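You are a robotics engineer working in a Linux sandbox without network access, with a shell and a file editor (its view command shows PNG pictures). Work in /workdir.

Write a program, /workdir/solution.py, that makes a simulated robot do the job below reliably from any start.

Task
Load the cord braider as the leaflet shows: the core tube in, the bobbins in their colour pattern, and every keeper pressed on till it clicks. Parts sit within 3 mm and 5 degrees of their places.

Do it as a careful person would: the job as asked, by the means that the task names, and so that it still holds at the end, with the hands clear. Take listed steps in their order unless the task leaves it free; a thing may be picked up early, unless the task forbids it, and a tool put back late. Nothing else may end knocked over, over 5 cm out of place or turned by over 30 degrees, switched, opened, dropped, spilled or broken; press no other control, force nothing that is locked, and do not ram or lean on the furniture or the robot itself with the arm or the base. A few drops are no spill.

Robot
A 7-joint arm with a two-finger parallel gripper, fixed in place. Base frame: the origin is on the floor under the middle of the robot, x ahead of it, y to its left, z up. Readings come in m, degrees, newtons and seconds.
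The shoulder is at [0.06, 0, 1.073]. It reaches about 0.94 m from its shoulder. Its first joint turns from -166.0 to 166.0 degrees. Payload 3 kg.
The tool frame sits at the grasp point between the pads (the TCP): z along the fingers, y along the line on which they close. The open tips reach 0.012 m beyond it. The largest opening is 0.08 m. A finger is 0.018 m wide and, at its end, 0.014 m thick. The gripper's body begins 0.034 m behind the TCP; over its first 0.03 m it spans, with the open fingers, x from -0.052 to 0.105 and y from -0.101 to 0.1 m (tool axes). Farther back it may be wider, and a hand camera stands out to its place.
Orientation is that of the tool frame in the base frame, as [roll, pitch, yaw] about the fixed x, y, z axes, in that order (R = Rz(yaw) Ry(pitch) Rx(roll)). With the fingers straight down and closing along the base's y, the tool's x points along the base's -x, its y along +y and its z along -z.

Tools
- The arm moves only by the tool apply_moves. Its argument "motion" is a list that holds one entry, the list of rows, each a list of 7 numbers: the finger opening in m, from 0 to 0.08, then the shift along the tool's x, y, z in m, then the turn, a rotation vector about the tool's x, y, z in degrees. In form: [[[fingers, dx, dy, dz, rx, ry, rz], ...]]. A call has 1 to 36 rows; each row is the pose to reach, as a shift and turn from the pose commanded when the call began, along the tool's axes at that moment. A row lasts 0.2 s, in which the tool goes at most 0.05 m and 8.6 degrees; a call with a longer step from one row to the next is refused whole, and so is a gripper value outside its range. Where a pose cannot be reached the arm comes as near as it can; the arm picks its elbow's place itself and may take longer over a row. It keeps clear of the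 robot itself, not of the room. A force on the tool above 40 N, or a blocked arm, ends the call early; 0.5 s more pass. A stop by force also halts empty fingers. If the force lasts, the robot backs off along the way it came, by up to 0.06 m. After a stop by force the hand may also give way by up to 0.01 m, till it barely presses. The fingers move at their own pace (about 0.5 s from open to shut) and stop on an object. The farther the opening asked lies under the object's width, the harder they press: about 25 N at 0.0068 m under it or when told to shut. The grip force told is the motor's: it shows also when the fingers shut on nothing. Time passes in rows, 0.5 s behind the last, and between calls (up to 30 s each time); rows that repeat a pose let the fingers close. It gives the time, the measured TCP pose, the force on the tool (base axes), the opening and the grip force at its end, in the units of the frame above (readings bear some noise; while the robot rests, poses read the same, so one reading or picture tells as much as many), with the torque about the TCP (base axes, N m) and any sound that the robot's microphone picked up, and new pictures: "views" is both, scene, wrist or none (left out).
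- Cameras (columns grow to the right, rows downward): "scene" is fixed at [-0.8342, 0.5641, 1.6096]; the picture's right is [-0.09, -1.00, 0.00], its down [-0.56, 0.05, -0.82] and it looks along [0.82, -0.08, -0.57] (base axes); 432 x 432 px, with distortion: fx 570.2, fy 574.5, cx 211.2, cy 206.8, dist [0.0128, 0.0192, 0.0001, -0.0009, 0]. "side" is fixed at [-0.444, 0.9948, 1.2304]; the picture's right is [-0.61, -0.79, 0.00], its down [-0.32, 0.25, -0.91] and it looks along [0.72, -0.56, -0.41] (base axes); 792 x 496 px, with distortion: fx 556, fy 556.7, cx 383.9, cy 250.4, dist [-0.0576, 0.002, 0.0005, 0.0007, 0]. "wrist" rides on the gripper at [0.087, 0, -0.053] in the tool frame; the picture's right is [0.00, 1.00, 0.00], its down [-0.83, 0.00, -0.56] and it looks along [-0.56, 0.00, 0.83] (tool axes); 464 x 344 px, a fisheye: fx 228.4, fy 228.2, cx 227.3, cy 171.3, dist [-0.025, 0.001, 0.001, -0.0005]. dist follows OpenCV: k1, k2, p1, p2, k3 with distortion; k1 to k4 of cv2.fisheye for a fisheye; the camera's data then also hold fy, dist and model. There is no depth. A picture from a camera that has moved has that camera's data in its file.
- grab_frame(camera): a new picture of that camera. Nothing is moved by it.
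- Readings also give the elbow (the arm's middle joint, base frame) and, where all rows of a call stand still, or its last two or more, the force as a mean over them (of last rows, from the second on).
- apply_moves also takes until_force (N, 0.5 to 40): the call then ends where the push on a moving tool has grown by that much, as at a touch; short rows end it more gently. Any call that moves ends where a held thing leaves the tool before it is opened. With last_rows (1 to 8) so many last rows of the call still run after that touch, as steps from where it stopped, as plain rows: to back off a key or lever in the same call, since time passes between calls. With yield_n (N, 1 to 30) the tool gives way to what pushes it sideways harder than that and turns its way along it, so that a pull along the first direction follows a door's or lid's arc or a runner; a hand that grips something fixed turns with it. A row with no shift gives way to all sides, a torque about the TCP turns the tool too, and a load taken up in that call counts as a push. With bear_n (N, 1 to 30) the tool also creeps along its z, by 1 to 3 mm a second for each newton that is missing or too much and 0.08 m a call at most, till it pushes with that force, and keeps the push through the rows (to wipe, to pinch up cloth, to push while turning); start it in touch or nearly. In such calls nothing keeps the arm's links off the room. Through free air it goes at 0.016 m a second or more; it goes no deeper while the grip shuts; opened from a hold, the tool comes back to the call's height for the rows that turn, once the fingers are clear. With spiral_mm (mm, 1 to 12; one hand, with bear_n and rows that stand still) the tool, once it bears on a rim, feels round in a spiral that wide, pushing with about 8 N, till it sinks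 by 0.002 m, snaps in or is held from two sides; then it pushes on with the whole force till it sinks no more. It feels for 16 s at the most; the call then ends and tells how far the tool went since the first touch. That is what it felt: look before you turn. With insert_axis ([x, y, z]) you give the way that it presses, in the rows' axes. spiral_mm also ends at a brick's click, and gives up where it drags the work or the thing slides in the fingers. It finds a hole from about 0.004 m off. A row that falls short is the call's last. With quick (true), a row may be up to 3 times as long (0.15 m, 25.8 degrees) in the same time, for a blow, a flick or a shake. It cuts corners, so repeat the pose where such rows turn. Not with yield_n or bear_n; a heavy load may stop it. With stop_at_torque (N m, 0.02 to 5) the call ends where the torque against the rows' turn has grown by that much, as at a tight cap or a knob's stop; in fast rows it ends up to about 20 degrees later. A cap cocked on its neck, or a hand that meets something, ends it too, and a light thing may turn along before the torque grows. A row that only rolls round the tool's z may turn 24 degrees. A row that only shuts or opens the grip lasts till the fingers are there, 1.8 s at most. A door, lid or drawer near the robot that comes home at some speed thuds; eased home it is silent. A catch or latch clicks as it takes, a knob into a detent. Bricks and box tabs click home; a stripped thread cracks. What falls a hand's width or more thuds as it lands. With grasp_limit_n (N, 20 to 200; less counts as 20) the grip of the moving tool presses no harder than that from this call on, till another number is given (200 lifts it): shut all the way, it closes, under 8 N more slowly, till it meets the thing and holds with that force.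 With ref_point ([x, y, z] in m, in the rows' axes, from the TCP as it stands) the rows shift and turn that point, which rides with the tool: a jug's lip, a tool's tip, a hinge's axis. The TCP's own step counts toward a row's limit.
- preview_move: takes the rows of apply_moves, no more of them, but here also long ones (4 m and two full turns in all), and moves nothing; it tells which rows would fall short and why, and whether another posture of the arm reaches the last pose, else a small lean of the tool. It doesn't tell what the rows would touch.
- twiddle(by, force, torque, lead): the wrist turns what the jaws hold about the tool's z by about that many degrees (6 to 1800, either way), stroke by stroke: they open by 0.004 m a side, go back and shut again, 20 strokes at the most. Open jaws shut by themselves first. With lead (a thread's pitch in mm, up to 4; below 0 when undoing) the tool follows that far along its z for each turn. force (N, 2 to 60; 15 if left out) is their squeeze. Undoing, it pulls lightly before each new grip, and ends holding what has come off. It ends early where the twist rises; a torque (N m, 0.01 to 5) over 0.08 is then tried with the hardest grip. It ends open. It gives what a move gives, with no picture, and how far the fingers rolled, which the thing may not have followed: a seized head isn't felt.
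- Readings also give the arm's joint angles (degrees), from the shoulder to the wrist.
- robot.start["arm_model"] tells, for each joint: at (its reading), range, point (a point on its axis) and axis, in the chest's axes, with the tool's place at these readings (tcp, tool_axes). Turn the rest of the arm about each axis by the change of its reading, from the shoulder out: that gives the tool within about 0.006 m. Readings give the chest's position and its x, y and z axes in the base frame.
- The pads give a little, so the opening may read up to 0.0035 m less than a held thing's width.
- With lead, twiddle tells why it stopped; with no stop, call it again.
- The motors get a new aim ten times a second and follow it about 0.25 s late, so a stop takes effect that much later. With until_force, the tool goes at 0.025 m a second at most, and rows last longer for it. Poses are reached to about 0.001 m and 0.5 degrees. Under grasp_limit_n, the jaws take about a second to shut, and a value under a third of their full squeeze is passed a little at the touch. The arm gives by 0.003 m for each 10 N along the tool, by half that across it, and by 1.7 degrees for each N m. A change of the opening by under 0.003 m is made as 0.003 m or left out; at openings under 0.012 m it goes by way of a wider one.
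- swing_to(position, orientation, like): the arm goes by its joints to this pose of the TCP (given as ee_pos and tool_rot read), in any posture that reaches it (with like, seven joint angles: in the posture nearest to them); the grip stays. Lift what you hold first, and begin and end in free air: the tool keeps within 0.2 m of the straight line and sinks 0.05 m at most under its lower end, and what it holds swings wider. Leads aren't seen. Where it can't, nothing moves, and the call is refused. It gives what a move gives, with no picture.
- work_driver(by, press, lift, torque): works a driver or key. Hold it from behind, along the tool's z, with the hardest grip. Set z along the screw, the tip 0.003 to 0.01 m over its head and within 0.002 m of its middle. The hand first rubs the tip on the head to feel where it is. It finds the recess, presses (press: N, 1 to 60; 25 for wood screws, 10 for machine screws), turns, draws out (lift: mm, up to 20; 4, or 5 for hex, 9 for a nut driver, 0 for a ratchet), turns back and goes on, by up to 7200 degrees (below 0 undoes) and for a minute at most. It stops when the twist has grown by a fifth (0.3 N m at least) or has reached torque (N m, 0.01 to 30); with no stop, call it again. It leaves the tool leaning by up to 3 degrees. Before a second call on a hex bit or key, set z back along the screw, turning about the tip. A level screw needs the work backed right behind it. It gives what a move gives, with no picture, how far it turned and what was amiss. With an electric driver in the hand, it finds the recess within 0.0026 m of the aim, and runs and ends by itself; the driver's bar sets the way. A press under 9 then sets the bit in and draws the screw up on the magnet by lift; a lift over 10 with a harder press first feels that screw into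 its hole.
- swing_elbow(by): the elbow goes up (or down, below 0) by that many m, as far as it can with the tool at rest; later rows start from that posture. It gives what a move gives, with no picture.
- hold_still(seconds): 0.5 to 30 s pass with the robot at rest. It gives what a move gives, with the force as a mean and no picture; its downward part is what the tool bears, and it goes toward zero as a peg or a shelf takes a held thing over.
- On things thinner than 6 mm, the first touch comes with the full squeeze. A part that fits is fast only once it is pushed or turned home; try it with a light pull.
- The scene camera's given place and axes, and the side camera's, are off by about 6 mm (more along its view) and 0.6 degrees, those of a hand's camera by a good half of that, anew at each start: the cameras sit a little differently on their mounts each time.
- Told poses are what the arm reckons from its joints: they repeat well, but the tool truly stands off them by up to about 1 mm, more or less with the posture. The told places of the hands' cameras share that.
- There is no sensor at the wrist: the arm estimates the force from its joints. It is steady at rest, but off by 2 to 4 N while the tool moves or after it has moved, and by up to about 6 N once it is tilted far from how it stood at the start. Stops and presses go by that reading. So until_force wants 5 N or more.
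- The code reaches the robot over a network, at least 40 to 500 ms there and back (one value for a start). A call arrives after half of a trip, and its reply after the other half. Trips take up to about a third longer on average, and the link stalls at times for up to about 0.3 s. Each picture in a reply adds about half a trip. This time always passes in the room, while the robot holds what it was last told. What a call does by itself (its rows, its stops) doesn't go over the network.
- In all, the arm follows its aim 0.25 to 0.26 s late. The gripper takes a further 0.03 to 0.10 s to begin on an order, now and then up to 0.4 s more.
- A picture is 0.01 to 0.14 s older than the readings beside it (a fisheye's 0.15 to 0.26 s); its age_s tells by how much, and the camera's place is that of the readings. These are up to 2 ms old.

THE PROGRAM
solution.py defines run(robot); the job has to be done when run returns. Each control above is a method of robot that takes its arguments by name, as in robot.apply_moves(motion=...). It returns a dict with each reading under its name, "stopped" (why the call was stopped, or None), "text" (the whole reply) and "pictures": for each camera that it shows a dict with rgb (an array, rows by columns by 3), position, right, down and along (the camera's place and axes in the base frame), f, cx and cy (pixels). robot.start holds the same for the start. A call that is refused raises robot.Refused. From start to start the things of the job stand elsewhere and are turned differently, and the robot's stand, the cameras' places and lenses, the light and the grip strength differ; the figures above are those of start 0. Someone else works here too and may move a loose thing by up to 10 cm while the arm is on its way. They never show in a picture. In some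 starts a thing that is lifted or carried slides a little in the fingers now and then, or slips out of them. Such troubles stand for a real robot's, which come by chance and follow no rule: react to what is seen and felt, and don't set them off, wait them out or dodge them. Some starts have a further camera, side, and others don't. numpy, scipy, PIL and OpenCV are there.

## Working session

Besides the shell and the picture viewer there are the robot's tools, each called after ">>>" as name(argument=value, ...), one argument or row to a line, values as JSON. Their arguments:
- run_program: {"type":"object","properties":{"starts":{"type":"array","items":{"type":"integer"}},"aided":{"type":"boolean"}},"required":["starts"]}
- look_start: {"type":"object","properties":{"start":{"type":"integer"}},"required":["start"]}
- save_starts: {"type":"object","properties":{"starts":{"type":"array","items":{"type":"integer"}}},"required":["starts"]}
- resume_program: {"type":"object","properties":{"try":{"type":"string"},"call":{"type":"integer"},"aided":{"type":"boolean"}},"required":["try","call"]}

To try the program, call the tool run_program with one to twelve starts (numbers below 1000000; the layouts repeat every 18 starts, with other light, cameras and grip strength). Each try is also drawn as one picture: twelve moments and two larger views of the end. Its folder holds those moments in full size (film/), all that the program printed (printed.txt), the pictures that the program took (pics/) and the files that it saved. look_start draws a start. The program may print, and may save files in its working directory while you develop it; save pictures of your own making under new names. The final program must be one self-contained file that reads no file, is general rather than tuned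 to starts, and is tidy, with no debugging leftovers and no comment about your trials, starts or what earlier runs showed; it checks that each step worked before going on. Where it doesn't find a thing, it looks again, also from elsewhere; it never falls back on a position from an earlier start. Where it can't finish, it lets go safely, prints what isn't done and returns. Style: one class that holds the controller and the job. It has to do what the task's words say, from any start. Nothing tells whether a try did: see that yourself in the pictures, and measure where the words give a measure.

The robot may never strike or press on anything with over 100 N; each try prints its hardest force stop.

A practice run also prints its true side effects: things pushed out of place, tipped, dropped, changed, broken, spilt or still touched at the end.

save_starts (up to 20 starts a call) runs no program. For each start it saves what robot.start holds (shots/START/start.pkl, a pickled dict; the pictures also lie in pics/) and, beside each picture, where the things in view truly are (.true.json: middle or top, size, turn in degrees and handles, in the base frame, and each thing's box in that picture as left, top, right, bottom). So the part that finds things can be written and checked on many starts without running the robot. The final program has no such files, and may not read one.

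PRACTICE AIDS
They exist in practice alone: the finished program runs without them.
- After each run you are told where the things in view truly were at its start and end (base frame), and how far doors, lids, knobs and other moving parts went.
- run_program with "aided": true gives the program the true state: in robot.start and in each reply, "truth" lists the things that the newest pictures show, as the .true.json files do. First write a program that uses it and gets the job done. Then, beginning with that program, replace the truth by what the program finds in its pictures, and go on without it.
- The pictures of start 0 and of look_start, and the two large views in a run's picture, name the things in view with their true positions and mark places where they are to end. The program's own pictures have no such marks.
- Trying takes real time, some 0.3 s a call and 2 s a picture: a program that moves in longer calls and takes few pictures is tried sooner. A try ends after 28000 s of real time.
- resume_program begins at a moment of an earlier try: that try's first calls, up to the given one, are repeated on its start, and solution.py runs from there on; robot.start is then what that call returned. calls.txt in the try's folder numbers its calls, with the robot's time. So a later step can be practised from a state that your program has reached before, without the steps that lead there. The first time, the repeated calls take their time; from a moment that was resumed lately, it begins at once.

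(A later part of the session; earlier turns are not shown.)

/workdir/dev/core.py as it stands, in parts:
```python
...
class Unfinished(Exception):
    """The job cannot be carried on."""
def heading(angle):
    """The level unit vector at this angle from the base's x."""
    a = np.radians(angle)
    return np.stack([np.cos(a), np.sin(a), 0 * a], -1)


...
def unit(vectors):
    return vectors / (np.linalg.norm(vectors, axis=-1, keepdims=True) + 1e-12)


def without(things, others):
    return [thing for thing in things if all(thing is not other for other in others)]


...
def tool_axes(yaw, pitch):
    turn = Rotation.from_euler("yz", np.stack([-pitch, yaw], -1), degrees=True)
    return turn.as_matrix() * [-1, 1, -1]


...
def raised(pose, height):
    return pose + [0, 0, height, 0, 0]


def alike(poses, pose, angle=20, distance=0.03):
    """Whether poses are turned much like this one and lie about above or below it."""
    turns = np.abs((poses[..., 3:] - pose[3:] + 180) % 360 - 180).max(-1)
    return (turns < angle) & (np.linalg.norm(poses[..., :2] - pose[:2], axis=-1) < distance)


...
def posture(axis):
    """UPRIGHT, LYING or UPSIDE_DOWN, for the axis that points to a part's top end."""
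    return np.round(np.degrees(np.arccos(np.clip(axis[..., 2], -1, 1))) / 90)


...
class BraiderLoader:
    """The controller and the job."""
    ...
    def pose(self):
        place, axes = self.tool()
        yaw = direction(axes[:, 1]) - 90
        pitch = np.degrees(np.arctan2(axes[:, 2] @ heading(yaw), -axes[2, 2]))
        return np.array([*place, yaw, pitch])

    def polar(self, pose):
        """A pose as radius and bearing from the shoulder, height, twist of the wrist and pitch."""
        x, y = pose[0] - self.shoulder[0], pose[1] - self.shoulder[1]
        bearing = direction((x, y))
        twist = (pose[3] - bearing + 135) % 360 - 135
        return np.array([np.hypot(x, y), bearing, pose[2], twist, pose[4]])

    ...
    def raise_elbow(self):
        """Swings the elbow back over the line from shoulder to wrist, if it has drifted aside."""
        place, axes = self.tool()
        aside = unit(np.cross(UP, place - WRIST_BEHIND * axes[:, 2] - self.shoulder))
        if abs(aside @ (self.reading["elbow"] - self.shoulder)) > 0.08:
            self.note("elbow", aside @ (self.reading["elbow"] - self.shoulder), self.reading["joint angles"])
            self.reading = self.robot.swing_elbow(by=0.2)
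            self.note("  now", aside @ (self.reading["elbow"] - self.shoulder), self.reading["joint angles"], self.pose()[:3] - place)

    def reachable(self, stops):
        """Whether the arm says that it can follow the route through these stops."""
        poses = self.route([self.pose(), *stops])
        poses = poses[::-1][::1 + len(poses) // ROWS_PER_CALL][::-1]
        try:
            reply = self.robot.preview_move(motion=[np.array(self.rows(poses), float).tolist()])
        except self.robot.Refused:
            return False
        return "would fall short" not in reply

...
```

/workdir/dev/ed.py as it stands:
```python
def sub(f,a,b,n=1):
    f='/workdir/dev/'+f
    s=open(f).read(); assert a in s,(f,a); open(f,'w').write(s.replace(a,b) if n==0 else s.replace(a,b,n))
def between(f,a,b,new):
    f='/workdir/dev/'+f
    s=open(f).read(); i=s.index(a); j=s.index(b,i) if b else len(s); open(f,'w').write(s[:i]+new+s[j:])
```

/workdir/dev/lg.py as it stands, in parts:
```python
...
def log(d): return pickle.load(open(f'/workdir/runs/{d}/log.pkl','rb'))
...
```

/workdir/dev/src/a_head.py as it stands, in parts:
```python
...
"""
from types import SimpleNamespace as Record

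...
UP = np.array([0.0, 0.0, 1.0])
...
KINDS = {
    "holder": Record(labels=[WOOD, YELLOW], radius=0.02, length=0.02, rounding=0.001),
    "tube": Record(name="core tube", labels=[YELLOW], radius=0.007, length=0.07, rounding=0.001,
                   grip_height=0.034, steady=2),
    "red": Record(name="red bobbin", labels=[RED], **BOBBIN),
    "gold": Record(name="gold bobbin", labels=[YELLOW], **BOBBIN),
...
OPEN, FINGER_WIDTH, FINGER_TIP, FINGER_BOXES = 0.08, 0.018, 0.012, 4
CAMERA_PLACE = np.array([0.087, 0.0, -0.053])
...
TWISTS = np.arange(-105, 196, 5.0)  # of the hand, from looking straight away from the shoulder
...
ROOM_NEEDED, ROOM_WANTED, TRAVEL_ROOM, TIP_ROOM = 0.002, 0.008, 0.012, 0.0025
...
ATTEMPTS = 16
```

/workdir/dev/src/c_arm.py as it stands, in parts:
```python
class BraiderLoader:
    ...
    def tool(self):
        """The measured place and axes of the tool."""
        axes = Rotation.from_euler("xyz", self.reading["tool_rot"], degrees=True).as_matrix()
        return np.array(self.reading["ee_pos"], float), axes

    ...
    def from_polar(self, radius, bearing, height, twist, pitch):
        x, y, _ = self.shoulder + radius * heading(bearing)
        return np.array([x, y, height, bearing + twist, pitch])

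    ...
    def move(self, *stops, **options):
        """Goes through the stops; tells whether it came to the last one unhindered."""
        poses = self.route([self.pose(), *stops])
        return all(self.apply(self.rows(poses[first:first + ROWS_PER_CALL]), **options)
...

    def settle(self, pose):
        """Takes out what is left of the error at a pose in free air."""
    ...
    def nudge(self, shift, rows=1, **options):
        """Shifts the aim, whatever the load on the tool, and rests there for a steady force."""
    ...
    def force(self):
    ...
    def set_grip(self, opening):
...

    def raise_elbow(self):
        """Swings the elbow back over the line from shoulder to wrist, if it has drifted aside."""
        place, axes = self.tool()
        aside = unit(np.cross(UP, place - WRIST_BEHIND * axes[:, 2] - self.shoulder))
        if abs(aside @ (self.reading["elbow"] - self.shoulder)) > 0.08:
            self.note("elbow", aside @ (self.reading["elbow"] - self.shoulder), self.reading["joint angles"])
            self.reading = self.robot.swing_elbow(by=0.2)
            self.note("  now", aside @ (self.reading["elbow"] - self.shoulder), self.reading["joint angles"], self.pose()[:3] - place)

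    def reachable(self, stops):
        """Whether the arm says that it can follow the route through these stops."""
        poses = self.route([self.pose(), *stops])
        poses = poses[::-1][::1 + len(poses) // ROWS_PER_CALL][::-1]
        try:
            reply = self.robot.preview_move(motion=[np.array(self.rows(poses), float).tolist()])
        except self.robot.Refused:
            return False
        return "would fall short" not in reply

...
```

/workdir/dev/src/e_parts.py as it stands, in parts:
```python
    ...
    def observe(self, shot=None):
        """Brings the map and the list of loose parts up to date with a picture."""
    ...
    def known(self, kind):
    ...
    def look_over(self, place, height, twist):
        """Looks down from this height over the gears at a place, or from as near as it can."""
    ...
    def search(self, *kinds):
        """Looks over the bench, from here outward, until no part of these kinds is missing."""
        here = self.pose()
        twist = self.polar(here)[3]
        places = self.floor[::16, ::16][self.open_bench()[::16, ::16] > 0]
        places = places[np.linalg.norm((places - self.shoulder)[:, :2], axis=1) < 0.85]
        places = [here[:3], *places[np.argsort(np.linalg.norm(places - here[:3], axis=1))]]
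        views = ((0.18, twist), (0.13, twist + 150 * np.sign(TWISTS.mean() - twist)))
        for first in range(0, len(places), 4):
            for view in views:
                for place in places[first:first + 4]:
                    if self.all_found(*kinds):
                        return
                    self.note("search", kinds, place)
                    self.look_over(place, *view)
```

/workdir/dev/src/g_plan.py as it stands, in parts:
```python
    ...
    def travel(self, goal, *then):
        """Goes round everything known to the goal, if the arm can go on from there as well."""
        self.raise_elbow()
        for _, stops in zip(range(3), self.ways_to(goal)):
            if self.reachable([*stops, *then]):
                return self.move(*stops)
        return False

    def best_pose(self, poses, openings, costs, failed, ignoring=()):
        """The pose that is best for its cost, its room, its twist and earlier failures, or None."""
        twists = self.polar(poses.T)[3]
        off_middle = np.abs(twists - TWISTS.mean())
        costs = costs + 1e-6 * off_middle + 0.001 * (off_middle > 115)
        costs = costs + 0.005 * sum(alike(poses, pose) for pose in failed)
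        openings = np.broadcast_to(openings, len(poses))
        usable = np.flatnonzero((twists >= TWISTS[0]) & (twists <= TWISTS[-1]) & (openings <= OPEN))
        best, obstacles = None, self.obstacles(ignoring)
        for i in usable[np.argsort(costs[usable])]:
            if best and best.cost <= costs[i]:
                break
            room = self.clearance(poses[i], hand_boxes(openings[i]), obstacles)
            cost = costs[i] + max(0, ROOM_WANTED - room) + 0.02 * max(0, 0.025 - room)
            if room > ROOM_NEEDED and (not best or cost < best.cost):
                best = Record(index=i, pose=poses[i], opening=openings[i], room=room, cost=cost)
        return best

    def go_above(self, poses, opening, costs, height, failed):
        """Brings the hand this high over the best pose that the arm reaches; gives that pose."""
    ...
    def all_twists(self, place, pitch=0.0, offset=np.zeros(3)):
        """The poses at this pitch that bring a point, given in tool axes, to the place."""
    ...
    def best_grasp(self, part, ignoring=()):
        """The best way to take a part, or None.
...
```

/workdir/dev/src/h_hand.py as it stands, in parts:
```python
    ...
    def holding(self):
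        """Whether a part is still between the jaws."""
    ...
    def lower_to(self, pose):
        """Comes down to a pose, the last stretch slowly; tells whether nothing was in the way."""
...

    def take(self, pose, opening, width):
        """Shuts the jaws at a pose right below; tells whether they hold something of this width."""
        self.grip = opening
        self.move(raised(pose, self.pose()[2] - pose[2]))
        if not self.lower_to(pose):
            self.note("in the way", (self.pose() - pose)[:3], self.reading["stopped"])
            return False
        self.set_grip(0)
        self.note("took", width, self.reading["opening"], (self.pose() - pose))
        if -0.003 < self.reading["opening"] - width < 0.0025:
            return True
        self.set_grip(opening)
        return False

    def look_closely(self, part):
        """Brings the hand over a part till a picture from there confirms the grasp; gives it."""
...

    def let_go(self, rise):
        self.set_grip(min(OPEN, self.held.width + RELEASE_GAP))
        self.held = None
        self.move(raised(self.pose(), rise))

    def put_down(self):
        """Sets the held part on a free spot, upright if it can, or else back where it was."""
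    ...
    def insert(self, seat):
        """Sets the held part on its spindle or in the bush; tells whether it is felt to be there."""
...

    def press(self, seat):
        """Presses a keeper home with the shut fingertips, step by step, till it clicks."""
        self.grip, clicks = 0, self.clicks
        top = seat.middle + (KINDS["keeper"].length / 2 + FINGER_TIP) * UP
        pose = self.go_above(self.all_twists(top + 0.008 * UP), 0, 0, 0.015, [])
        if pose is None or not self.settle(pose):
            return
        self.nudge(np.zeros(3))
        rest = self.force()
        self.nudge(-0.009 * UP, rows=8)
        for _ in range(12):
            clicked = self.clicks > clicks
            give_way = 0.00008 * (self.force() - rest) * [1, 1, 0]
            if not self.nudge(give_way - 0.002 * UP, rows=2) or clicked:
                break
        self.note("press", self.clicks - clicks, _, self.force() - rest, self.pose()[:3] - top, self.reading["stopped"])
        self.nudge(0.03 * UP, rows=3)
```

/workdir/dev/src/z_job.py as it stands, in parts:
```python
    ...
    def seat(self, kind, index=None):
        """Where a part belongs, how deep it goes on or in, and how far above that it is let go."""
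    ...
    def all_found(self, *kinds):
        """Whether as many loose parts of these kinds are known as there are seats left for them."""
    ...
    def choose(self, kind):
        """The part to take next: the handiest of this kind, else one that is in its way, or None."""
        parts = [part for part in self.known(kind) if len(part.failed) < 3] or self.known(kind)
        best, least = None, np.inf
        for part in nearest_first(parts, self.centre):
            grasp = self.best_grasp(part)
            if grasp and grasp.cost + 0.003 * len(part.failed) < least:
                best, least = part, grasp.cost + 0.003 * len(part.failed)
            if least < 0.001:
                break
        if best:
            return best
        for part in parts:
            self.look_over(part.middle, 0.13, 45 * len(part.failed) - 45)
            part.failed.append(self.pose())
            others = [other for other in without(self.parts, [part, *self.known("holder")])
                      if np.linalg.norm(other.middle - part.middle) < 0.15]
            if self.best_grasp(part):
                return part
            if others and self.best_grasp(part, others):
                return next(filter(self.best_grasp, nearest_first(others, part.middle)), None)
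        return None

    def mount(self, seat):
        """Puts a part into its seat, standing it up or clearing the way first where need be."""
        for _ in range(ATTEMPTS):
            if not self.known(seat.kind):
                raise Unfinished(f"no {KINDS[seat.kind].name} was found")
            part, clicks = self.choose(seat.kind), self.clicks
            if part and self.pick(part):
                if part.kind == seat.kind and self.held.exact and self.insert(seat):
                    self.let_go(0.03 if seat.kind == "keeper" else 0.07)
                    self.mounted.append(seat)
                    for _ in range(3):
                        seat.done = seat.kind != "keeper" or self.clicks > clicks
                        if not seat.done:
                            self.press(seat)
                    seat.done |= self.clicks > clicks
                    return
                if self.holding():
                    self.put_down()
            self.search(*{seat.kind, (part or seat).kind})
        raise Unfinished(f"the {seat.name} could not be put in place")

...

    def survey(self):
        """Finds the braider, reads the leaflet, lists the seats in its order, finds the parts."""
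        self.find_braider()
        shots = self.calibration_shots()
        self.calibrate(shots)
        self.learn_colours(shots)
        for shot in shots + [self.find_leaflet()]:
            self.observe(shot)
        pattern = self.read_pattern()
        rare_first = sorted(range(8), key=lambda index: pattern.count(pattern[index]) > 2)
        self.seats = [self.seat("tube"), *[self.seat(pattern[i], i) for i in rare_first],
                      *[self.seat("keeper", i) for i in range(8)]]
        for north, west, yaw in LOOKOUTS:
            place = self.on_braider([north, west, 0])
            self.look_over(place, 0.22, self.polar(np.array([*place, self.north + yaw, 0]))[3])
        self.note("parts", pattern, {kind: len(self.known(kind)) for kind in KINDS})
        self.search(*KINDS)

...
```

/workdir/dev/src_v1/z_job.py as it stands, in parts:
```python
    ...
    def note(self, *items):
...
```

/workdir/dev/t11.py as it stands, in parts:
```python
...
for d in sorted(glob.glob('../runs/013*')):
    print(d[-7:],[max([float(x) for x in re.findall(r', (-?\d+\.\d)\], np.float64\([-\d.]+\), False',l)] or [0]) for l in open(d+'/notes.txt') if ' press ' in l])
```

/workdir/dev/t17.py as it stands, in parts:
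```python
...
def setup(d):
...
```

```bash
cd /workdir/runs; for s in 12 13 14 16 21; do echo == $s; grep -E "lost|elbow|  now|search|unconfirmed|in the way|put down|shut in|parts|calibrated" 014_start$s/notes.txt | cut -c1-200 | head -24; done; echo; grep press 014_start14/notes.txt | cut -c1-170; grep -n press 014_start22/notes.txt | cut -c1-170
```

```text
== 12
23 calibrated [0.408  0.5073 0.7839] 44.8276 [-0.0013  0.0005 -0.0035  0.0657 -0.0085  0.2593  0.4993 -0.3628  0.455  -0.0019] 0.1233 2664
46 parts ['red', 'red', 'gold', 'red', 'red', 'gold', 'red', 'white'] {'holder': 1, 'tube': 1, 'red': 5, 'gold': 2, 'white': 1, 'keeper': 8}
108 unconfirmed True
== 13
23 calibrated [0.302  0.4718 0.7831] 44.9478 [-0.001   0.0014  0.0033 -0.3856  0.0201 -0.1871  0.7505  0.6674  0.2381 -0.0013] 0.1091 2696
49 parts ['red', 'red', 'gold', 'red', 'red', 'gold', 'red', 'white'] {'holder': 1, 'tube': 1, 'red': 5, 'gold': 2, 'white': 1, 'keeper': 8}
185 lost red [   0.0319    0.5907    0.9344 -222.2       0.2   ] stopped in row 3: the held thing left the tool; the commanded pose is now the measured one
185 search ('red',) [0.0319 0.5907 0.9344]
200 put down red [0.0824 0.6514 0.7674] [ 0.045   0.0768 -0.996 ] [   0.0004   -0.0003    0.0001 -359.99      0.1011] None
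424 lost keeper [   0.4473    0.4152    0.9098 -268.0986   -0.2   ] stopped in row 10: the held thing left the tool; the commanded pose is now the measured one
424 search ('keeper',) [0.4473 0.4152 0.9098]
== 14
23 calibrated [ 0.4714 -0.2306  0.7824] 314.7308 [ 0.0003 -0.0038  0.     -0.5375  0.2978  0.0656  0.7464 -0.1569  0.2389 -0.0036] 0.1091 2678
49 parts ['red', 'red', 'gold', 'red', 'red', 'gold', 'red', 'white'] {'holder': 1, 'tube': 1, 'red': 5, 'gold': 2, 'white': 1, 'keeper': 8}
373 elbow 0.096 [-35.2, 28.9, -39.0, 125.5, 32.0, 35.5, -66.9]
374   now 0.0344 [-59.1, 23.1, -15.7, 126.8, 12.1, 31.3, -53.4] [0.0001 0.     0.    ]
377 unconfirmed True
433 elbow -0.1271 [-95.3, 36.8, 71.2, 122.4, 125.5, -29.9, -159.8]
434   now -0.0971 [-88.6, 30.3, 60.2, 119.0, 144.2, -25.7, -176.8] [ 0.0003 -0.0004  0.0004]
437 elbow -0.0971 [-88.6, 30.3, 60.2, 119.0, 144.2, -25.7, -176.8]
438   now -0.0829 [-84.0, 27.5, 52.8, 117.5, 155.7, -24.4, -187.7] [0. 0. 0.]
441 elbow -0.0829 [-84.0, 27.5, 52.8, 117.5, 155.7, -24.4, -187.7]
442   now -0.0829 [-84.1, 27.5, 52.8, 117.5, 155.6, -24.5, -187.7] [-0.0001  0.     -0.0001]
445 elbow -0.0829 [-84.1, 27.5, 52.8, 117.5, 155.6, -24.5, -187.7]
446   now -0.0829 [-84.1, 27.5, 52.8, 117.5, 155.6, -24.5, -187.7] [0. 0. 0.]
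449 elbow -0.0829 [-84.1, 27.5, 52.8, 117.5, 155.6, -24.5, -187.7]
450   now -0.0829 [-84.1, 27.5, 52.8, 117.5, 155.6, -24.5, -187.7] [0. 0. 0.]
453 elbow -0.0829 [-84.1, 27.5, 52.8, 117.5, 155.6, -24.5, -187.7]
454   now -0.0829 [-84.1, 27.5, 52.8, 117.5, 155.6, -24.5, -187.7] [0. 0. 0.]
457 elbow -0.0829 [-84.1, 27.5, 52.8, 117.5, 155.6, -24.5, -187.7]
458   now -0.0829 [-84.1, 27.5, 52.8, 117.5, 155.6, -24.5, -187.7] [0. 0. 0.]
461 elbow -0.0829 [-84.1, 27.5, 52.8, 117.5, 155.6, -24.5, -187.7]
462   now -0.0829 [-84.1, 27.5, 52.8, 117.5, 155.6, -24.5, -187.7] [0. 0. 0.]
465 elbow -0.0829 [-84.1, 27.5, 52.8, 117.5, 155.6, -24.5, -187.7]
466   now -0.0829 [-84.1, 27.5, 52.8, 117.5, 155.6, -24.5, -187.7] [0. 0. 0.]
469 elbow -0.0829 [-84.1, 27.5, 52.8, 117.5, 155.6, -24.5, -187.7]
== 16
23 calibrated [0.6476 0.2203 0.7823] 0.0435 [ 0.0031  0.0016 -0.0001 -0.1438  0.609   0.3488  0.5289 -0.1109  0.2778 -0.0032] 0.1163 2698
49 parts ['red', 'red', 'gold', 'red', 'red', 'gold', 'red', 'white'] {'holder': 1, 'tube': 1, 'red': 5, 'gold': 2, 'white': 1, 'keeper': 9}
59 lost tube [ 0.5535 -0.0841  0.8916 35.4007  0.4   ] stopped in row 8: the held thing left the tool; the commanded pose is now the measured one
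59 search ('tube',) [ 0.5535 -0.0841  0.8916]
70 lost tube [ 0.5952 -0.091   0.8624 35.4007  0.2   ] stopped in row 3: the held thing left the tool; the commanded pose is now the measured one
70 search ('tube',) [ 0.5952 -0.091   0.8624]
114 lost gold [ 0.5319  0.3748  0.9389 83.1997 -0.2   ] stopped in row 5: the held thing left the tool; the commanded pose is now the measured one
114 search ('gold',) [0.5319 0.3748 0.9389]
237 elbow -0.1433 [-46.6, 35.8, 49.8, 117.7, -139.6, 1.1, -78.9]
238   now -0.1297 [-42.9, 34.0, 47.1, 115.9, -147.8, -0.6, -68.1] [ 0.     -0.0011 -0.0004]
282 elbow -0.1119 [-32.5, 48.9, 40.5, 94.3, -38.7, 51.6, -128.2]
283   now -0.0479 [-14.3, 41.3, 18.1, 96.0, -16.8, 45.3, -140.1] [0.0001 0.0003 0.    ]
316 lost keeper [ 0.6174  0.0751  0.9103 52.5997 -0.2   ] stopped in row 6: the held thing left the tool; the commanded pose is now the measured one
319 unconfirmed True
322 unconfirmed True
325 unconfirmed True
== 21
23 calibrated [0.6467 0.1706 0.7818] -0.0374 [ 0.0014  0.0015 -0.0011 -0.088   0.2536 -0.2262  0.7453  0.1434  0.0241 -0.0037] 0.1231 2685
40 elbow -0.0815 [-20.6, 32.2, 41.4, 94.9, -28.9, 53.4, -149.2]
41   now -0.017 [6.2, 25.7, 9.0, 96.1, -7.9, 49.3, -161.1] [-0.0004  0.0004 -0.0002]
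47 parts ['red', 'red', 'gold', 'red', 'red', 'gold', 'red', 'white'] {'holder': 1, 'tube': 1, 'red': 5, 'gold': 2, 'white': 1, 'keeper': 8}
132 unconfirmed False
420 unconfirmed True

227 press 1 4 [-4.81  3.62 24.48] [0.0004 0.0002 0.001 ] None
256 press 1 3 [-5.24  3.77 22.46] [-0.0004  0.      0.001 ] None
282 press 1 2 [-3.36  1.69 18.08] [0.0004 0.0003 0.0012] None
308 press 1 2 [-4.18  2.03 20.22] [-0.      0.0001  0.0009] None
334 press 1 2 [-4.47  2.1  22.25] [ 0.     -0.0003  0.0009] None
363 press 1 3 [-5.63  2.92 25.98] [ 0.0003 -0.0003  0.0007] None
406 press 1 5 [-4.32  3.23 31.68] [-0.0005 -0.0004  0.0012] None
70:231 press 1 5 [-4.78 -4.84 25.55] [ 0.0001 -0.      0.0004] None
78:259 press 1 6 [-2.93 -5.55 28.8 ] [-0.0006  0.0002  0.0003] None
86:288 press 1 4 [-2.31 -5.12 24.29] [-0.0004 -0.0003  0.0003] None
94:317 press 1 5 [-3.18 -5.95 29.75] [-0.0002  0.0001  0.0003] None
102:346 press 1 3 [-2.94 -4.79 24.91] [ 0.0001 -0.0001  0.0005] None
110:377 press 1 5 [-5.17 -2.03 32.39] [0.0002 0.     0.0003] None
```

```bash
cd /workdir/runs; head -24 014_start22/notes.txt | cut -c1-220; echo ...; grep -A22 "press" 014_start22/notes.txt | tail -24 | cut -c1-220; cd ../dev; python3 events.py 014_start12 014_start13 014_start14 014_start16 014_start21 | cut -c1-170
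```

```text
23 calibrated [0.4432 0.3305 0.7829] 44.8555 [ 0.0008 -0.003   0.0015  0.0634 -0.1569 -0.3792  0.6558  0.4424  0.6711 -0.0016] 0.1038 2666
46 parts ['red', 'red', 'gold', 'red', 'red', 'gold', 'red', 'white'] {'holder': 1, 'tube': 1, 'red': 5, 'gold': 2, 'white': 1, 'keeper': 8}
46 shut in [0.5877 0.4504 0.748 ] 0.0027484982
46 grasp keeper [0.5877 0.4504 0.748 ] [0. 0. 1.] False [55.4618  0.    ] 0.0326 0.004800003 0.0036 False False
49 grasp keeper [0.5877 0.4519 0.7499] [-0.55    0.8351  0.    ] False [417.3696   0.    ] 0.0384 0.0035000034 0.0146 False True
53 took 0.0168 0.0203 [  -0.0001    0.0001    0.001  -360.069     0.1   ]
55 grasp tube [0.744  0.1572 0.7746] [0. 0. 1.] True [57.9258  0.    ] 0.026 0.037 0.0 False False
58 grasp tube [0.7434 0.1574 0.7746] [0. 0. 1.] True [57.9513  0.    ] 0.026 0.037 -0.0004 False True
62 took 0.014 0.013 [ 0.0004 -0.0001  0.0006  0.048   0.4   ]
65 above [ 0.4432  0.3306  0.8312 60.7517  0.4   ] 0.0064025633 0
69 enter True [ 0.0003 -0.0006  0.0002] [ 0.81 -1.2   1.13]
70 seat [ 0.0002 -0.0001 -0.0001] [ 2.  -1.8  0.7]
72 grasp gold [0.2831 0.4073 0.7657] [0. 0. 1.] True [1.2694 0.    ] 0.0472 0.019876104 0.0002 False False
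75 grasp gold [0.2836 0.4069 0.7657] [0. 0. 1.] True [1.1908 0.    ] 0.0472 0.019928403 -0.0002 False True
79 took 0.0352 0.0348 [ 0.0004 -0.0004  0.0007  0.0089 -0.2   ]
82 above [ 0.3678  0.4066  0.8414 -7.1039 -0.2   ] 0.015410449 0
83 enter True [-0.0009 -0.     -0.0006] [2.04 0.38 1.07]
84 seat [0.0002 0.0002 0.0004] [ 0.5 -1.1  0.4]
86 grasp gold [0.3816 0.6344 0.7657] [0. 0. 1.] True [113.1044   0.    ] 0.0472 0.026897997 0.0 False False
89 grasp gold [0.3794 0.6324 0.7657] [0. 0. 1.] True [113.1857   0.    ] 0.0472 0.026685381 -0.0004 False True
93 took 0.0352 0.0359 [   0.0004   -0.0001   -0.     -360.1856    0.1   ]
96 above [ 0.443   0.2678  0.8407 84.951   0.1   ] 0.014749826 0
98 enter True [-0.0001 -0.0001 -0.0003] [ 1.65 -1.83  1.04]
99 seat [-0.0003  0.0002  0.0002] [ 1.2 -1.7  0. ]
...
366 above [ 0.443   0.268   0.8867 44.951   0.    ] 0.007999999 0
377 press 1 5 [-5.17 -2.03 32.39] [0.0002 0.     0.0003] None
378 grasp keeper [0.3208 0.2305 0.748 ] [0. 0. 1.] True [31.4345 25.    ] 0.0326 0.0101602515 0.0059 False False
381 grasp keeper [0.3207 0.2312 0.748 ] [0. 0. 1.] True [31.5338 25.    ] 0.0326 0.0098488005 0.0055 False True
385 took 0.0206 0.02 [ 0.0001  0.0003  0.     -0.1075 -0.0995]
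386 elbow 0.1643 [-40.0, -26.1, 105.5, 159.8, 128.3, 11.7, -87.4]
387   now 0.0787 [-62.3, -12.7, 116.9, 153.0, 157.5, 1.6, -131.7] [-0.0007  0.0006 -0.0001]
389 above [ 0.5149  0.252   0.8691 28.9608 24.9003] 0.006800405 0
393 enter True [ 0.0004  0.0004 -0.0001] [ 0.28 -2.58  1.68]
394 seat [0.     0.0002 0.0005] [ 0.3 -0.2  4.1]
468 grasp keeper [0.5866 0.4516 0.748 ] [0. 0. 1.] False [65.5961  0.    ] 0.0326 0.0022564009 0.0132 False False
471 unconfirmed False
471 grasp keeper [0.5866 0.4516 0.748 ] [0. 0. 1.] False [65.5961  0.    ] 0.0326 0.0022564009 0.0182 False False
474 unconfirmed False
474 search ('keeper',) [0.5149 0.2513 0.8997]
480 search ('keeper',) [0.5032 0.2305 0.7396]
486 search ('keeper',) [0.5032 0.3905 0.7396]
492 search ('keeper',) [0.6632 0.2305 0.7396]
498 search ('keeper',) [0.5149 0.2513 0.8997]
504 search ('keeper',) [0.5032 0.2305 0.7396]
510 search ('keeper',) [0.5032 0.3905 0.7396]
516 search ('keeper',) [0.6632 0.2305 0.7396]
522 search ('keeper',) [0.3432 0.2305 0.7396]
528 search ('keeper',) [0.5032 0.0705 0.7396]
014_start12
   97 154.1 new place white [0.35  0.686 0.766] tilt 0 tcp [0.302 0.722 0.84 ] open 0.047
   99 155.6 new place white [0.357 0.68  0.766] tilt 0 tcp [0.307 0.716 0.841] open 0.047
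014_start13
   184 295.4 new place red [0.035 0.633 0.757] tilt 90 tcp [0.032 0.591 0.934] open 0.0
   184 295.4 stopped stopped in row 3: the held thing left the tool; the commanded pose is now the measured one [0.032 0.591 0.934]
   197 319.6 slide red [-0.1  0.1  0.2] tilt 175 z 0.842
   209 340.8 slide red [-10.5   0.2   5.3] tilt 180 z 0.766
   218 357.7 new place red [0.377 0.396 0.822] tilt 180 tcp [0.378 0.396 0.842] open 0.0428
   423 675.2 new place keeper [0.487 0.382 0.748] tilt 0 tcp [0.447 0.415 0.91 ] open 0.0
   423 heard thud
   423 675.2 stopped stopped in row 10: the held thing left the tool; the commanded pose is now the measured one [0.447 0.415 0.91 ]
014_start14
   368 601.0 new place keeper [ 0.12  -0.539  0.748] tilt 0 tcp [ 0.198 -0.535  0.763] open 0.033
014_start16
   58 79.6 stopped stopped in row 8: the held thing left the tool; the commanded pose is now the measured one [ 0.554 -0.084  0.892]
   69 94.6 stopped stopped in row 3: the held thing left the tool; the commanded pose is now the measured one [ 0.595 -0.091  0.862]
   113 heard thud
   113 162.5 stopped stopped in row 5: the held thing left the tool; the commanded pose is now the measured one [0.532 0.375 0.939]
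   269 423.4 new place keeper [ 0.687 -0.085  0.748] tilt 0 tcp [0.682 0.007 0.763] open 0.0331
   315 496.1 new place keeper [0.599 0.03  0.748] tilt 0 tcp [0.617 0.075 0.91 ] open 0.0
   315 heard thud
   315 496.1 stopped stopped in row 6: the held thing left the tool; the commanded pose is now the measured one [0.617 0.075 0.91 ]
014_start21
   382 620.0 new place keeper [ 0.707 -0.221  0.748] tilt 0 tcp [ 0.637 -0.256  0.762] open 0.0331
```

```bash
cd /workdir/dev; cat > t19.py <<'E'
from lg import *
import core as C
def show(d,a,b):
    L=log(d); j=C.BraiderLoader(type('R',(),{'start':L[0][2]})); print(d)
    for i in range(a,b):
        n,k,o=L[i]
        if n=='preview_move': 
            if 'would fall short' in o['text']: print(i,'preview',o['text'][:420].replace('\n',' '))
        elif 'joint angles' in o:
            j.reading=o; print(i,n[:5],np.round(j.polar(j.pose()),2),o['joint angles'])
show('014_start22',377,400); show('014_start14',408,437); show('014_start16',228,250)
E
python3 t19.py | cut -c1-480
```

```text
014_start22
377 apply [ 0.47 34.98  0.9   9.92 -0.1 ] [63.6, 4.1, -28.2, 143.9, 3.9, 32.6, -12.7]
379 apply [  0.34  41.57   0.84 -10.1   25.  ] [-40.1, -26.1, 105.5, 159.7, 128.8, 11.7, -87.8]
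381 apply [  0.34  41.66   0.84 -10.11  25.3 ] [-39.4, -26.3, 104.8, 160.0, 129.4, 12.3, -88.2]
382 apply [  0.34  41.76   0.77 -10.34  24.9 ] [-51.9, -44.7, 122.9, 156.2, 141.1, 26.8, -87.6]
383 apply [  0.34  41.7    0.76 -10.27  24.9 ] [-52.9, -46.6, 124.4, 155.6, 142.3, 28.0, -87.5]
384 apply [  0.34  41.7    0.76 -10.27  24.9 ] [-52.9, -46.6, 124.4, 155.5, 142.3, 28.0, -87.5]
385 apply [ 0.34 41.59  0.84 -9.96 24.9 ] [-40.0, -26.1, 105.5, 159.8, 128.3, 11.7, -87.4]
386 swing [  0.34  41.74   0.84 -10.17  24.9 ] [-62.3, -12.7, 116.9, 153.0, 157.5, 1.6, -131.7]
388 apply [ 0.52 28.91  0.89  0.43 25.1 ] [7.6, 22.5, 31.0, 120.5, 136.4, -19.6, -136.3]
389 apply [ 0.52 29.02  0.89 -0.28 25.  ] [8.4, 22.5, 30.4, 120.4, 136.2, -19.6, -135.3]
390 apply [ 0.52 28.92  0.89 -0.2  24.3 ] [7.5, 23.0, 31.3, 119.8, 136.5, -20.7, -136.1]
391 apply [ 0.52 28.99  0.89  0.25 25.  ] [7.7, 22.5, 31.0, 120.4, 136.2, -19.6, -136.0]
392 apply [ 0.52 28.98  0.87  0.26 25.  ] [11.9, 23.5, 26.8, 121.3, 133.5, -17.3, -132.4]
393 apply [ 0.52 28.98  0.87 -0.14 25.1 ] [12.9, 23.4, 25.8, 121.5, 133.3, -17.0, -131.4]
394 apply [ 0.52 28.95  0.87 -0.2  25.1 ] [12.9, 23.3, 25.8, 121.5, 133.2, -17.0, -131.4]
395 apply [ 0.52 28.89  0.9  -0.05 25.  ] [4.0, 21.9, 35.0, 120.2, 136.7, -21.5, -136.6]
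396 preview would fall short: row 4, 5, 6, 7, 8, 9, 10, 11 (row 4: joint 5, 6 at its end (1 is at the shoulder); short by 0.001 m and 3.0 degrees; another posture of the arm reaches the last pose)
397 preview would fall short: row 7, 8, 9, 10, 11, 12, 13, 14, 15 (row 7: joint 5, 6 at its end (1 is at the shoulder); short by 0.001 m and 8.0 degrees; another posture of the arm reaches the last pose)
398 preview would fall short: row 4, 5, 6, 7, 8, 9, 10, 11 (row 4: joint 5, 6 at its end (1 is at the shoulder); short by 0.002 m and 5.0 degrees; another posture of the arm reaches the last pose)
399 preview would fall short: row 5, 6, 7, 8, 9, 10, 11, 12 (row 5: joint 5, 6 at its end (1 is at the shoulder); short by 0.002 m and 7.0 degrees; another posture of the arm reaches the last pose)
014_start14
408 apply [  0.33 -19.26   0.84 -35.32  24.8 ] [-129.3, -10.1, 136.5, 173.3, 51.7, -19.3, 11.3]
410 apply [  0.33 -19.48   0.84 -35.04  25.2 ] [-137.2, -9.4, 144.2, 173.5, 52.4, -21.2, 10.2]
411 apply [  0.33 -19.33   0.77 -34.99  24.8 ] [-141.5, -35.1, 137.7, 171.6, -3.0, -32.4, 61.6]
412 apply [  0.33 -19.35   0.77 -35.03  24.9 ] [-141.5, -35.3, 137.9, 171.6, -2.9, -32.7, 61.6]
413 apply [  0.33 -19.35   0.77 -35.03  24.9 ] [-141.5, -35.3, 137.9, 171.6, -2.9, -32.7, 61.6]
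414 apply [  0.33 -19.42   0.84 -34.94  25.  ] [-144.1, -9.0, 151.2, 172.9, 54.6, -21.8, 7.7]
415 preview would fall short: row 9, 10, 11, 12, 13, 14, 15 (row 9: joint 1, 5 at its end (1 is at the shoulder); short by 0.014 m and 1.0 degrees; another posture of the arm reaches the last pose)
416 preview would fall short: row 11, 12, 13, 14, 15, 16, 17, 18, 19 (row 11: joint 1, 5 at its end (1 is at the shoulder); short by 0.012 m and 1.0 degrees; another posture of the arm reaches the last pose)
417 preview would fall short: row 9, 10, 11, 12, 13, 14, 15, 16 (row 9: joint 1, 5 at its end (1 is at the shoulder); short by 0.01 m and 1.0 degrees; another posture of the arm reaches the last pose)
418 preview would fall short: row 9, 10, 11, 12, 13, 14, 15 (row 9: joint 1, 5 at its end (1 is at the shoulder); short by 0.033 m and 1.0 degrees; another posture of the arm reaches the last pose)
419 preview would fall short: row 11, 12, 13, 14, 15, 16, 17, 18, 19 (row 11: joint 1, 5 at its end (1 is at the shoulder); short by 0.03 m and 1.0 degrees; another posture of the arm reaches the last pose)
420 preview would fall short: row 9, 10, 11, 12, 13, 14, 15, 16 (row 9: joint 1, 5 at its end (1 is at the shoulder); short by 0.026 m and 1.0 degrees; another posture of the arm reaches the last pose)
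421 preview would fall short: row 8, 9, 10, 11, 12, 13, 14, 15 (row 8: joint 1, 5 at its end (1 is at the shoulder); short by 0.021 m and 2.0 degrees; another posture of the arm reaches the last pose)
422 preview would fall short: row 10, 11, 12, 13, 14, 15, 16, 17, 18, 19 (row 10: joint 1, 5 at its end (1 is at the shoulder); short by 0.019 m and 2.0 degrees; another posture of the arm reaches the last pose)
423 preview would fall short: row 8, 9, 10, 11, 12, 13, 14, 15, 16 (row 8: joint 1, 5 at its end (1 is at the shoulder); short by 0.014 m and 2.0 degrees; another posture of the arm reaches the last pose)
425 apply [  0.5  -35.52   0.9   24.9   24.7 ] [-93.5, 36.4, 69.3, 123.5, 122.5, -28.3, -156.5]
426 apply [  0.5  -35.54   0.9   24.96  24.8 ] [-94.3, 37.0, 69.9, 123.5, 122.7, -28.4, -157.1]
427 apply [  0.5  -35.44   0.9   25.33  25.3 ] [-94.3, 36.9, 69.8, 123.7, 122.3, -27.8, -157.1]
428 apply [  0.5  -35.51   0.9   24.93  24.7 ] [-93.6, 36.5, 69.4, 123.6, 122.3, -28.3, -156.4]
429 apply [  0.51 -35.53   0.88  25.    24.9 ] [-91.1, 36.1, 66.2, 124.5, 120.1, -25.8, -153.9]
430 apply [  0.51 -35.49   0.88  24.82  24.9 ] [-90.4, 35.9, 65.4, 124.7, 119.7, -25.2, -153.3]
431 apply [  0.51 -35.51   0.88  24.84  24.9 ] [-90.4, 35.9, 65.4, 124.7, 119.6, -25.2, -153.2]
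432 apply [  0.5  -35.48   0.91  24.89  24.6 ] [-95.3, 36.8, 71.2, 122.4, 125.5, -29.9, -159.8]
433 swing [  0.5  -35.5    0.91  24.91  24.6 ] [-88.6, 30.3, 60.2, 119.0, 144.2, -25.7, -176.8]
434 preview would fall short: row 4, 5, 6, 7, 8, 9, 10, 11 (row 4: joint 5, 6 at its end (1 is at the shoulder); short by 0.0 m and 4.0 degrees; another posture of the arm reaches the last pose)
435 preview would fall short: row 6, 7, 8, 9, 10, 11, 12, 13, 14, 15 (row 6: joint 6 at its end (1 is at the shoulder); short by 0.0 m and 4.0 degrees; another posture of the arm reaches the last pose)
436 preview would fall short: row 4, 5, 6, 7, 8, 9, 10, 11 (row 4: joint 5, 6 at its end (1 is at the shoulder); short by 0.001 m and 7.0 degrees; another posture of the arm reaches the last pose)
014_start16
229 apply [  0.6   10.92   0.92 194.76 -45.1 ] [-43.6, 33.2, 47.7, 116.8, -146.5, -0.2, -68.8]
230 apply [  0.6   10.87   0.92 195.32 -44.6 ] [-42.2, 33.0, 46.2, 115.9, -145.8, -1.5, -69.5]
231 apply [  0.6   10.86   0.91 194.8  -45.1 ] [-44.0, 33.8, 48.0, 116.5, -146.7, -0.5, -68.8]
232 apply [  0.6   10.87   0.91 194.86 -44.7 ] [-42.7, 33.1, 46.6, 116.2, -145.9, -0.9, -69.2]
233 apply [  0.6   10.87   0.9  194.83 -44.7 ] [-45.7, 36.9, 49.1, 117.4, -142.5, 2.0, -76.0]
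234 apply [  0.6   10.9    0.84 194.8  -44.8 ] [-47.6, 47.9, 50.6, 116.8, -148.0, 9.1, -78.7]
235 apply [  0.6   10.9    0.84 194.73 -44.8 ] [-47.6, 47.8, 50.6, 116.9, -148.0, 9.2, -78.7]
236 apply [  0.6   10.96   0.91 195.17 -44.9 ] [-46.6, 35.8, 49.8, 117.7, -139.6, 1.1, -78.9]
237 swing [  0.6   10.85   0.91 195.28 -44.9 ] [-42.9, 34.0, 47.1, 115.9, -147.8, -0.6, -68.1]
239 apply [ 0.48 10.77  0.84 44.93 -0.  ] [-22.3, 16.2, 30.5, 141.2, -18.8, 25.9, -31.5]
241 apply [ 0.48 10.81  0.84 44.89  0.1 ] [-22.2, 16.3, 30.5, 141.0, -18.8, 26.0, -31.4]
242 apply [ 0.48 10.8   0.76 44.9   0.1 ] [-13.5, 28.4, 19.3, 137.7, -31.0, 17.6, -22.4]
243 apply [ 0.48 10.64  0.76 45.06  0.1 ] [-12.7, 29.7, 18.1, 137.1, -31.8, 16.9, -21.8]
244 apply [ 0.48 10.64  0.76 45.06  0.1 ] [-12.7, 29.7, 18.1, 137.1, -31.8, 16.9, -21.8]
245 apply [ 0.48 10.76  0.84 44.94 -0.  ] [-21.8, 16.3, 30.1, 141.0, -18.7, 25.9, -31.5]
247 apply [ 0.73 17.58  0.89 45.02 -0.  ] [-3.9, 48.2, 29.2, 79.8, -25.2, 58.5, -32.3]
248 apply [ 0.73 17.58  0.87 45.02 -0.  ] [-3.6, 49.6, 28.6, 79.9, -25.6, 57.2, -32.1]
249 apply [ 0.73 17.58  0.87 45.02  0.2 ] [-3.6, 49.5, 28.6, 80.2, -25.7, 56.7, -32.0]
```

```bash
cd /workdir/dev; cat > /tmp/e5.py <<'E'
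import sys; sys.path.insert(0,'/workdir/dev')
from ed import *
f='src/c_arm.py'
between(f,'    def raise_elbow','    def reachable','''    def mend_posture(self):
        """Brings the elbow back on top, and wrist and shoulder back round if they have flipped."""
        radius, bearing, height, twist, pitch = self.polar(self.pose())
        aside = heading(bearing + 90) @ (self.reading["elbow"] - self.shoulder)
        if np.abs(self.reading["joint angles"])[[2, 4]].max() > 90:
            self.note("flipped", self.polar(self.pose()), self.reading["joint angles"])
            height = max(height, self.bench + 0.25)
            self.move(*[self.from_polar(r, bearing, height, twist, pitch)
                        for r in (radius, min(radius, 0.45))])
            self.note("  raised", self.polar(self.pose()), self.reading["joint angles"])
            goal = self.from_polar(0.42, bearing, self.bench + 0.32, 0, 0)
            turn = Rotation.from_matrix(tool_axes(*goal[3:])).as_euler("xyz", degrees=True)
            with suppress(self.robot.Refused):
                self.reading = self.robot.swing_to(position=goal[:3].tolist(), orientation=turn.tolist(),
                                                   like=[float(bearing), -20, 0, 140, 0, 60, 0])
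            self.note("  swung", self.polar(self.pose()), self.reading["joint angles"], self.reading["stopped"])
        elif abs(aside) > 0.08 and abs(pitch) < 10:
            self.reading = self.robot.swing_elbow(by=0.2)
            self.note("elbow", aside, heading(bearing + 90) @ (self.reading["elbow"] - self.shoulder), self.reading["joint angles"])

''')
sub('src/a_head.py','from types import','from contextlib import suppress\nfrom types import')
f='src/g_plan.py'
sub(f,'self.raise_elbow()','self.mend_posture()')
between(f,'    def best_pose','        openings = np.broadcast_to','''    def strain(self, poses):
        """Costs for poses that twist the wrist far, or leave it too little bend to steer with."""
        radius, _, height, twist, pitch = self.polar(poses.T)
        outward, sideways, _ = pitch * heading(twist).T
        bend = 110 * radius + 130 * (height - self.shoulder[2]) - 1.6 * outward
        off_middle = np.abs(twist - TWISTS.mean())
        costs = (1e-6 * off_middle + 0.001 * (off_middle > 115)
                 + 0.0001 * np.maximum(0, 0.6 * np.abs(sideways) - bend))
        return np.where(off_middle < np.ptp(TWISTS) / 2 + 1, costs, np.inf)

    def best_pose(self, poses, openings, costs, failed, ignoring=()):
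        """The pose that is best for its cost, its room, its strain and earlier failures, or None."""
        costs = costs + self.strain(poses) + 0.005 * sum(alike(poses, pose) for pose in failed)
''')
sub(f,'np.flatnonzero((twists >= TWISTS[0]) & (twists <= TWISTS[-1]) & (openings <= OPEN))','np.flatnonzero(np.isfinite(costs) & (openings <= OPEN))')
f='src/h_hand.py'
between(f,'    def take(','    def let_go','''    def take(self, pose, opening, *widths):
        """Shuts the jaws at a pose right below; gives which of these widths they hold, or None."""
        self.grip = opening
        self.move(raised(pose, self.pose()[2] - pose[2]))
        if not self.lower_to(pose):
            self.note("in the way", (self.pose() - pose)[:3], self.reading["stopped"])
            return None
        self.set_grip(0)
        self.note("took", widths, self.reading["opening"], (self.pose() - pose)[:3])
        for width in widths:
            if -0.003 < self.reading["opening"] - width < 0.0025:
                return width
        self.set_grip(opening)
        return None

    def look_down_at(self, part):
        """Takes a picture with the camera right over a part, where nothing can hide it."""
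        self.grip = OPEN
        poses = self.all_twists(np.array([*part.middle[:2], self.bench + 0.235]), -15, CAMERA_PLACE)
        part.in_view = False
        if self.go_above(poses, OPEN, 0, 0, []) is not None:
            self.observe()
        self.note("looked down", part.kind, part.middle, part.axis, part.in_view, part.seen, part.gone)
        return part.in_view

    def look_closely(self, part):
        """Brings the hand over a part till fresh pictures bear out the grasp; gives it, or None."""
        looked = from_above = False
        for _ in range(8):
            grasp = self.best_grasp(part)
            if not grasp:
                break
            self.note("grasp", part.kind, part.middle, part.axis, part.ends_known, grasp.pose[3:], grasp.opening, grasp.room, grasp.cost, grasp.turning and posture(part.axis) > 0, looked)
            if looked and alike(grasp.pose, self.pose(), 12, 0.012):
                return grasp
            self.grip, looked = grasp.opening, False
            if self.travel(raised(grasp.pose, max(0.055, self.bench + 0.1 - grasp.pose[2])), grasp.pose):
                self.observe()
                looked = from_above or (part.in_view and part.seen > 0.85)
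                if not looked and not part.gone:
                    from_above = self.look_down_at(part)
                if part.gone or not (looked or from_above):
                    part.failed.append(grasp.pose)
                    self.note("unconfirmed", part.gone)
                    break
            else:
                self.note("unreachable")
                part.failed.append(grasp.pose)
        return None

    def pick(self, part):
        """Takes a part off the bench; tells whether it is held."""
        grasp, shape = self.look_closely(part), KINDS[part.kind]
        if not grasp:
            return False
        view = self.pose()
        width = self.take(grasp.pose, grasp.opening, grasp.width, 2 * shape.radius, shape.length)
        if width:
            place, axes = self.tool()
            axis = unit(part.axis @ axes * ([0, 1, 0] if grasp.by_ends else [1, 0, 1]))
            self.held = Record(kind=part.kind, middle=(part.middle - place) @ axes * [1, 0, 1],
                               axis=axis, width=width, origin=grasp.pose,
                               exact=grasp.exact and width == grasp.width)
            self.parts = without(self.parts, [part])
        else:
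            part.failed.append(grasp.pose)
            part.range = 1.0
        self.move(raised(grasp.pose, view[2] - grasp.pose[2]))
        return self.holding()

''')
f='src/z_job.py'
sub(f,'''            self.look_over(part.middle, 0.13, 45 * len(part.failed) - 45)
            part.failed.append(self.pose())
''','''            if not self.look_down_at(part):
                part.failed.append(self.pose())
''')
between(f,'    def mount(','    def survey','''    def fetch(self, kind):
        """Tries for a part of this kind; tells whether one is now held upright and true."""
        part = self.choose(kind)
        if part and self.pick(part):
            if part.kind == kind and self.held.exact:
                return True
            self.put_down()
        return False

    def mount(self, seat):
        """Puts a part into its seat, looking for whatever goes astray on the way."""
        vain_searches = 0
        for _ in range(ATTEMPTS):
            if vain_searches < 2:
                vain_searches += not self.search(seat.kind)
            elif not self.known(seat.kind):
                raise Unfinished(f"no {KINDS[seat.kind].name} was found")
            seat.clicks = self.clicks
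            if self.fetch(seat.kind) and self.insert(seat):
                self.let_go(0.03 if seat.kind == "keeper" else 0.07)
                self.mounted.append(seat)
                seat.done = seat.kind != "keeper" or any(self.press(seat) for _ in range(3))
                return
            if self.holding():
                self.put_down()
        raise Unfinished(f"the {seat.name} could not be put in place")

    def shut_in(self, keeper):
        """Whether a keeper would be hard to take from beside the loaded braider, and is not yet."""
        movable = without(self.parts, self.known("holder"))
        self.mounted = self.seats
        later = self.best_grasp(keeper, movable)
        self.mounted = []
        if later and later.cost < ROOM_WANTED:
            return False
        now = self.best_grasp(keeper)
        self.note("shut in?", keeper.middle, later and (later.cost, later.pose[3:]), now and (now.cost, now.pose[3:]))
        return bool(now) and (not later or now.cost < later.cost - 0.002)

    def free_keepers(self):
        """Moves those keepers into the open that the bobbins would shut in."""
        for _ in range(6):
            keeper = next(filter(self.shut_in, self.known("keeper")), None)
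            if not keeper:
                return
            if self.pick(keeper):
                self.put_down()
            self.search("keeper")

''')
f='src/e_parts.py'
sub(f,'''"""Looks over the bench, from here outward, until no part of these kinds is missing."""''','''"""Looks over the bench, from here outward; tells whether all such parts were found."""''')
sub(f,'''                        return
                    self.note("search", kinds, place)
                    self.look_over(place, *view)
''','''                        return True
                    self.note("search", kinds, place)
                    self.look_over(place, *view)
        return self.all_found(*kinds)
''')
f='src/h_hand.py'
between(f,'    def press(',None,'''    def press(self, seat):
        """Presses a keeper with the shut fingertips, step by step; tells whether it has clicked."""
        self.grip = 0
        top = seat.middle + (KINDS["keeper"].length / 2 + FINGER_TIP) * UP
        pose = self.go_above(self.all_twists(top + 0.008 * UP), 0, 0, 0.015, [])
        if pose is not None and self.settle(pose):
            self.nudge(np.zeros(3))
            rest = self.force()
            self.nudge(-0.009 * UP, rows=8)
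            for _ in range(12):
                clicked = self.clicks > seat.clicks
                give_way = 0.00008 * (self.force() - rest) * [1, 1, 0]
                if not self.nudge(give_way - 0.002 * UP, rows=2) or clicked:
                    break
            self.note("press", self.clicks - seat.clicks, _, self.force() - rest, self.pose()[:3] - top, self.reading["stopped"])
            self.nudge(0.03 * UP, rows=3)
        return self.clicks > seat.clicks

''')
E
python3 /tmp/e5.py && ./build.sh; cat > t20.py <<'E'
from t17 import *
def test(d):
    j=setup(d); out=[]; j.note=lambda *a:out.append(str([np.round(x,4) if isinstance(x,np.ndarray) else x for x in a]))
    r=[j.shut_in(k) for k in j.known('keeper')]
    return [d+' '+str(sum(r))]+out
if __name__=='__main__':
    for o in Pool(2).map(test,list(D)): print('\n'.join(o))
E
OMP_NUM_THREADS=1 timeout 560 python3 t20.py | sed 's/np.float64//g; s/array//g' | cut -c1-200
```

```text
1467 dev/core.py
013_start12 0
013_start13 0
013_start14 1
['shut in?', ([ 0.3678, -0.1069,  0.7478]), ((0.00833998195902562), ([-64.13435244,  25.        ])), ((0.0043497922427112555), ([145.86564756,  -5.        ]))]
013_start15 0
013_start16 0
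013_start17 0
013_start18 0
013_start19 0
013_start21 0
013_start22 1
['shut in?', ([0.3209, 0.231 , 0.748 ]), ((0.010207935455494066), ([41.48866361, 25.        ])), ((0.005050044796351835), ([61.48866361, 10.        ]))]
013_start23 0
013_start24 0
012_start2 0
```

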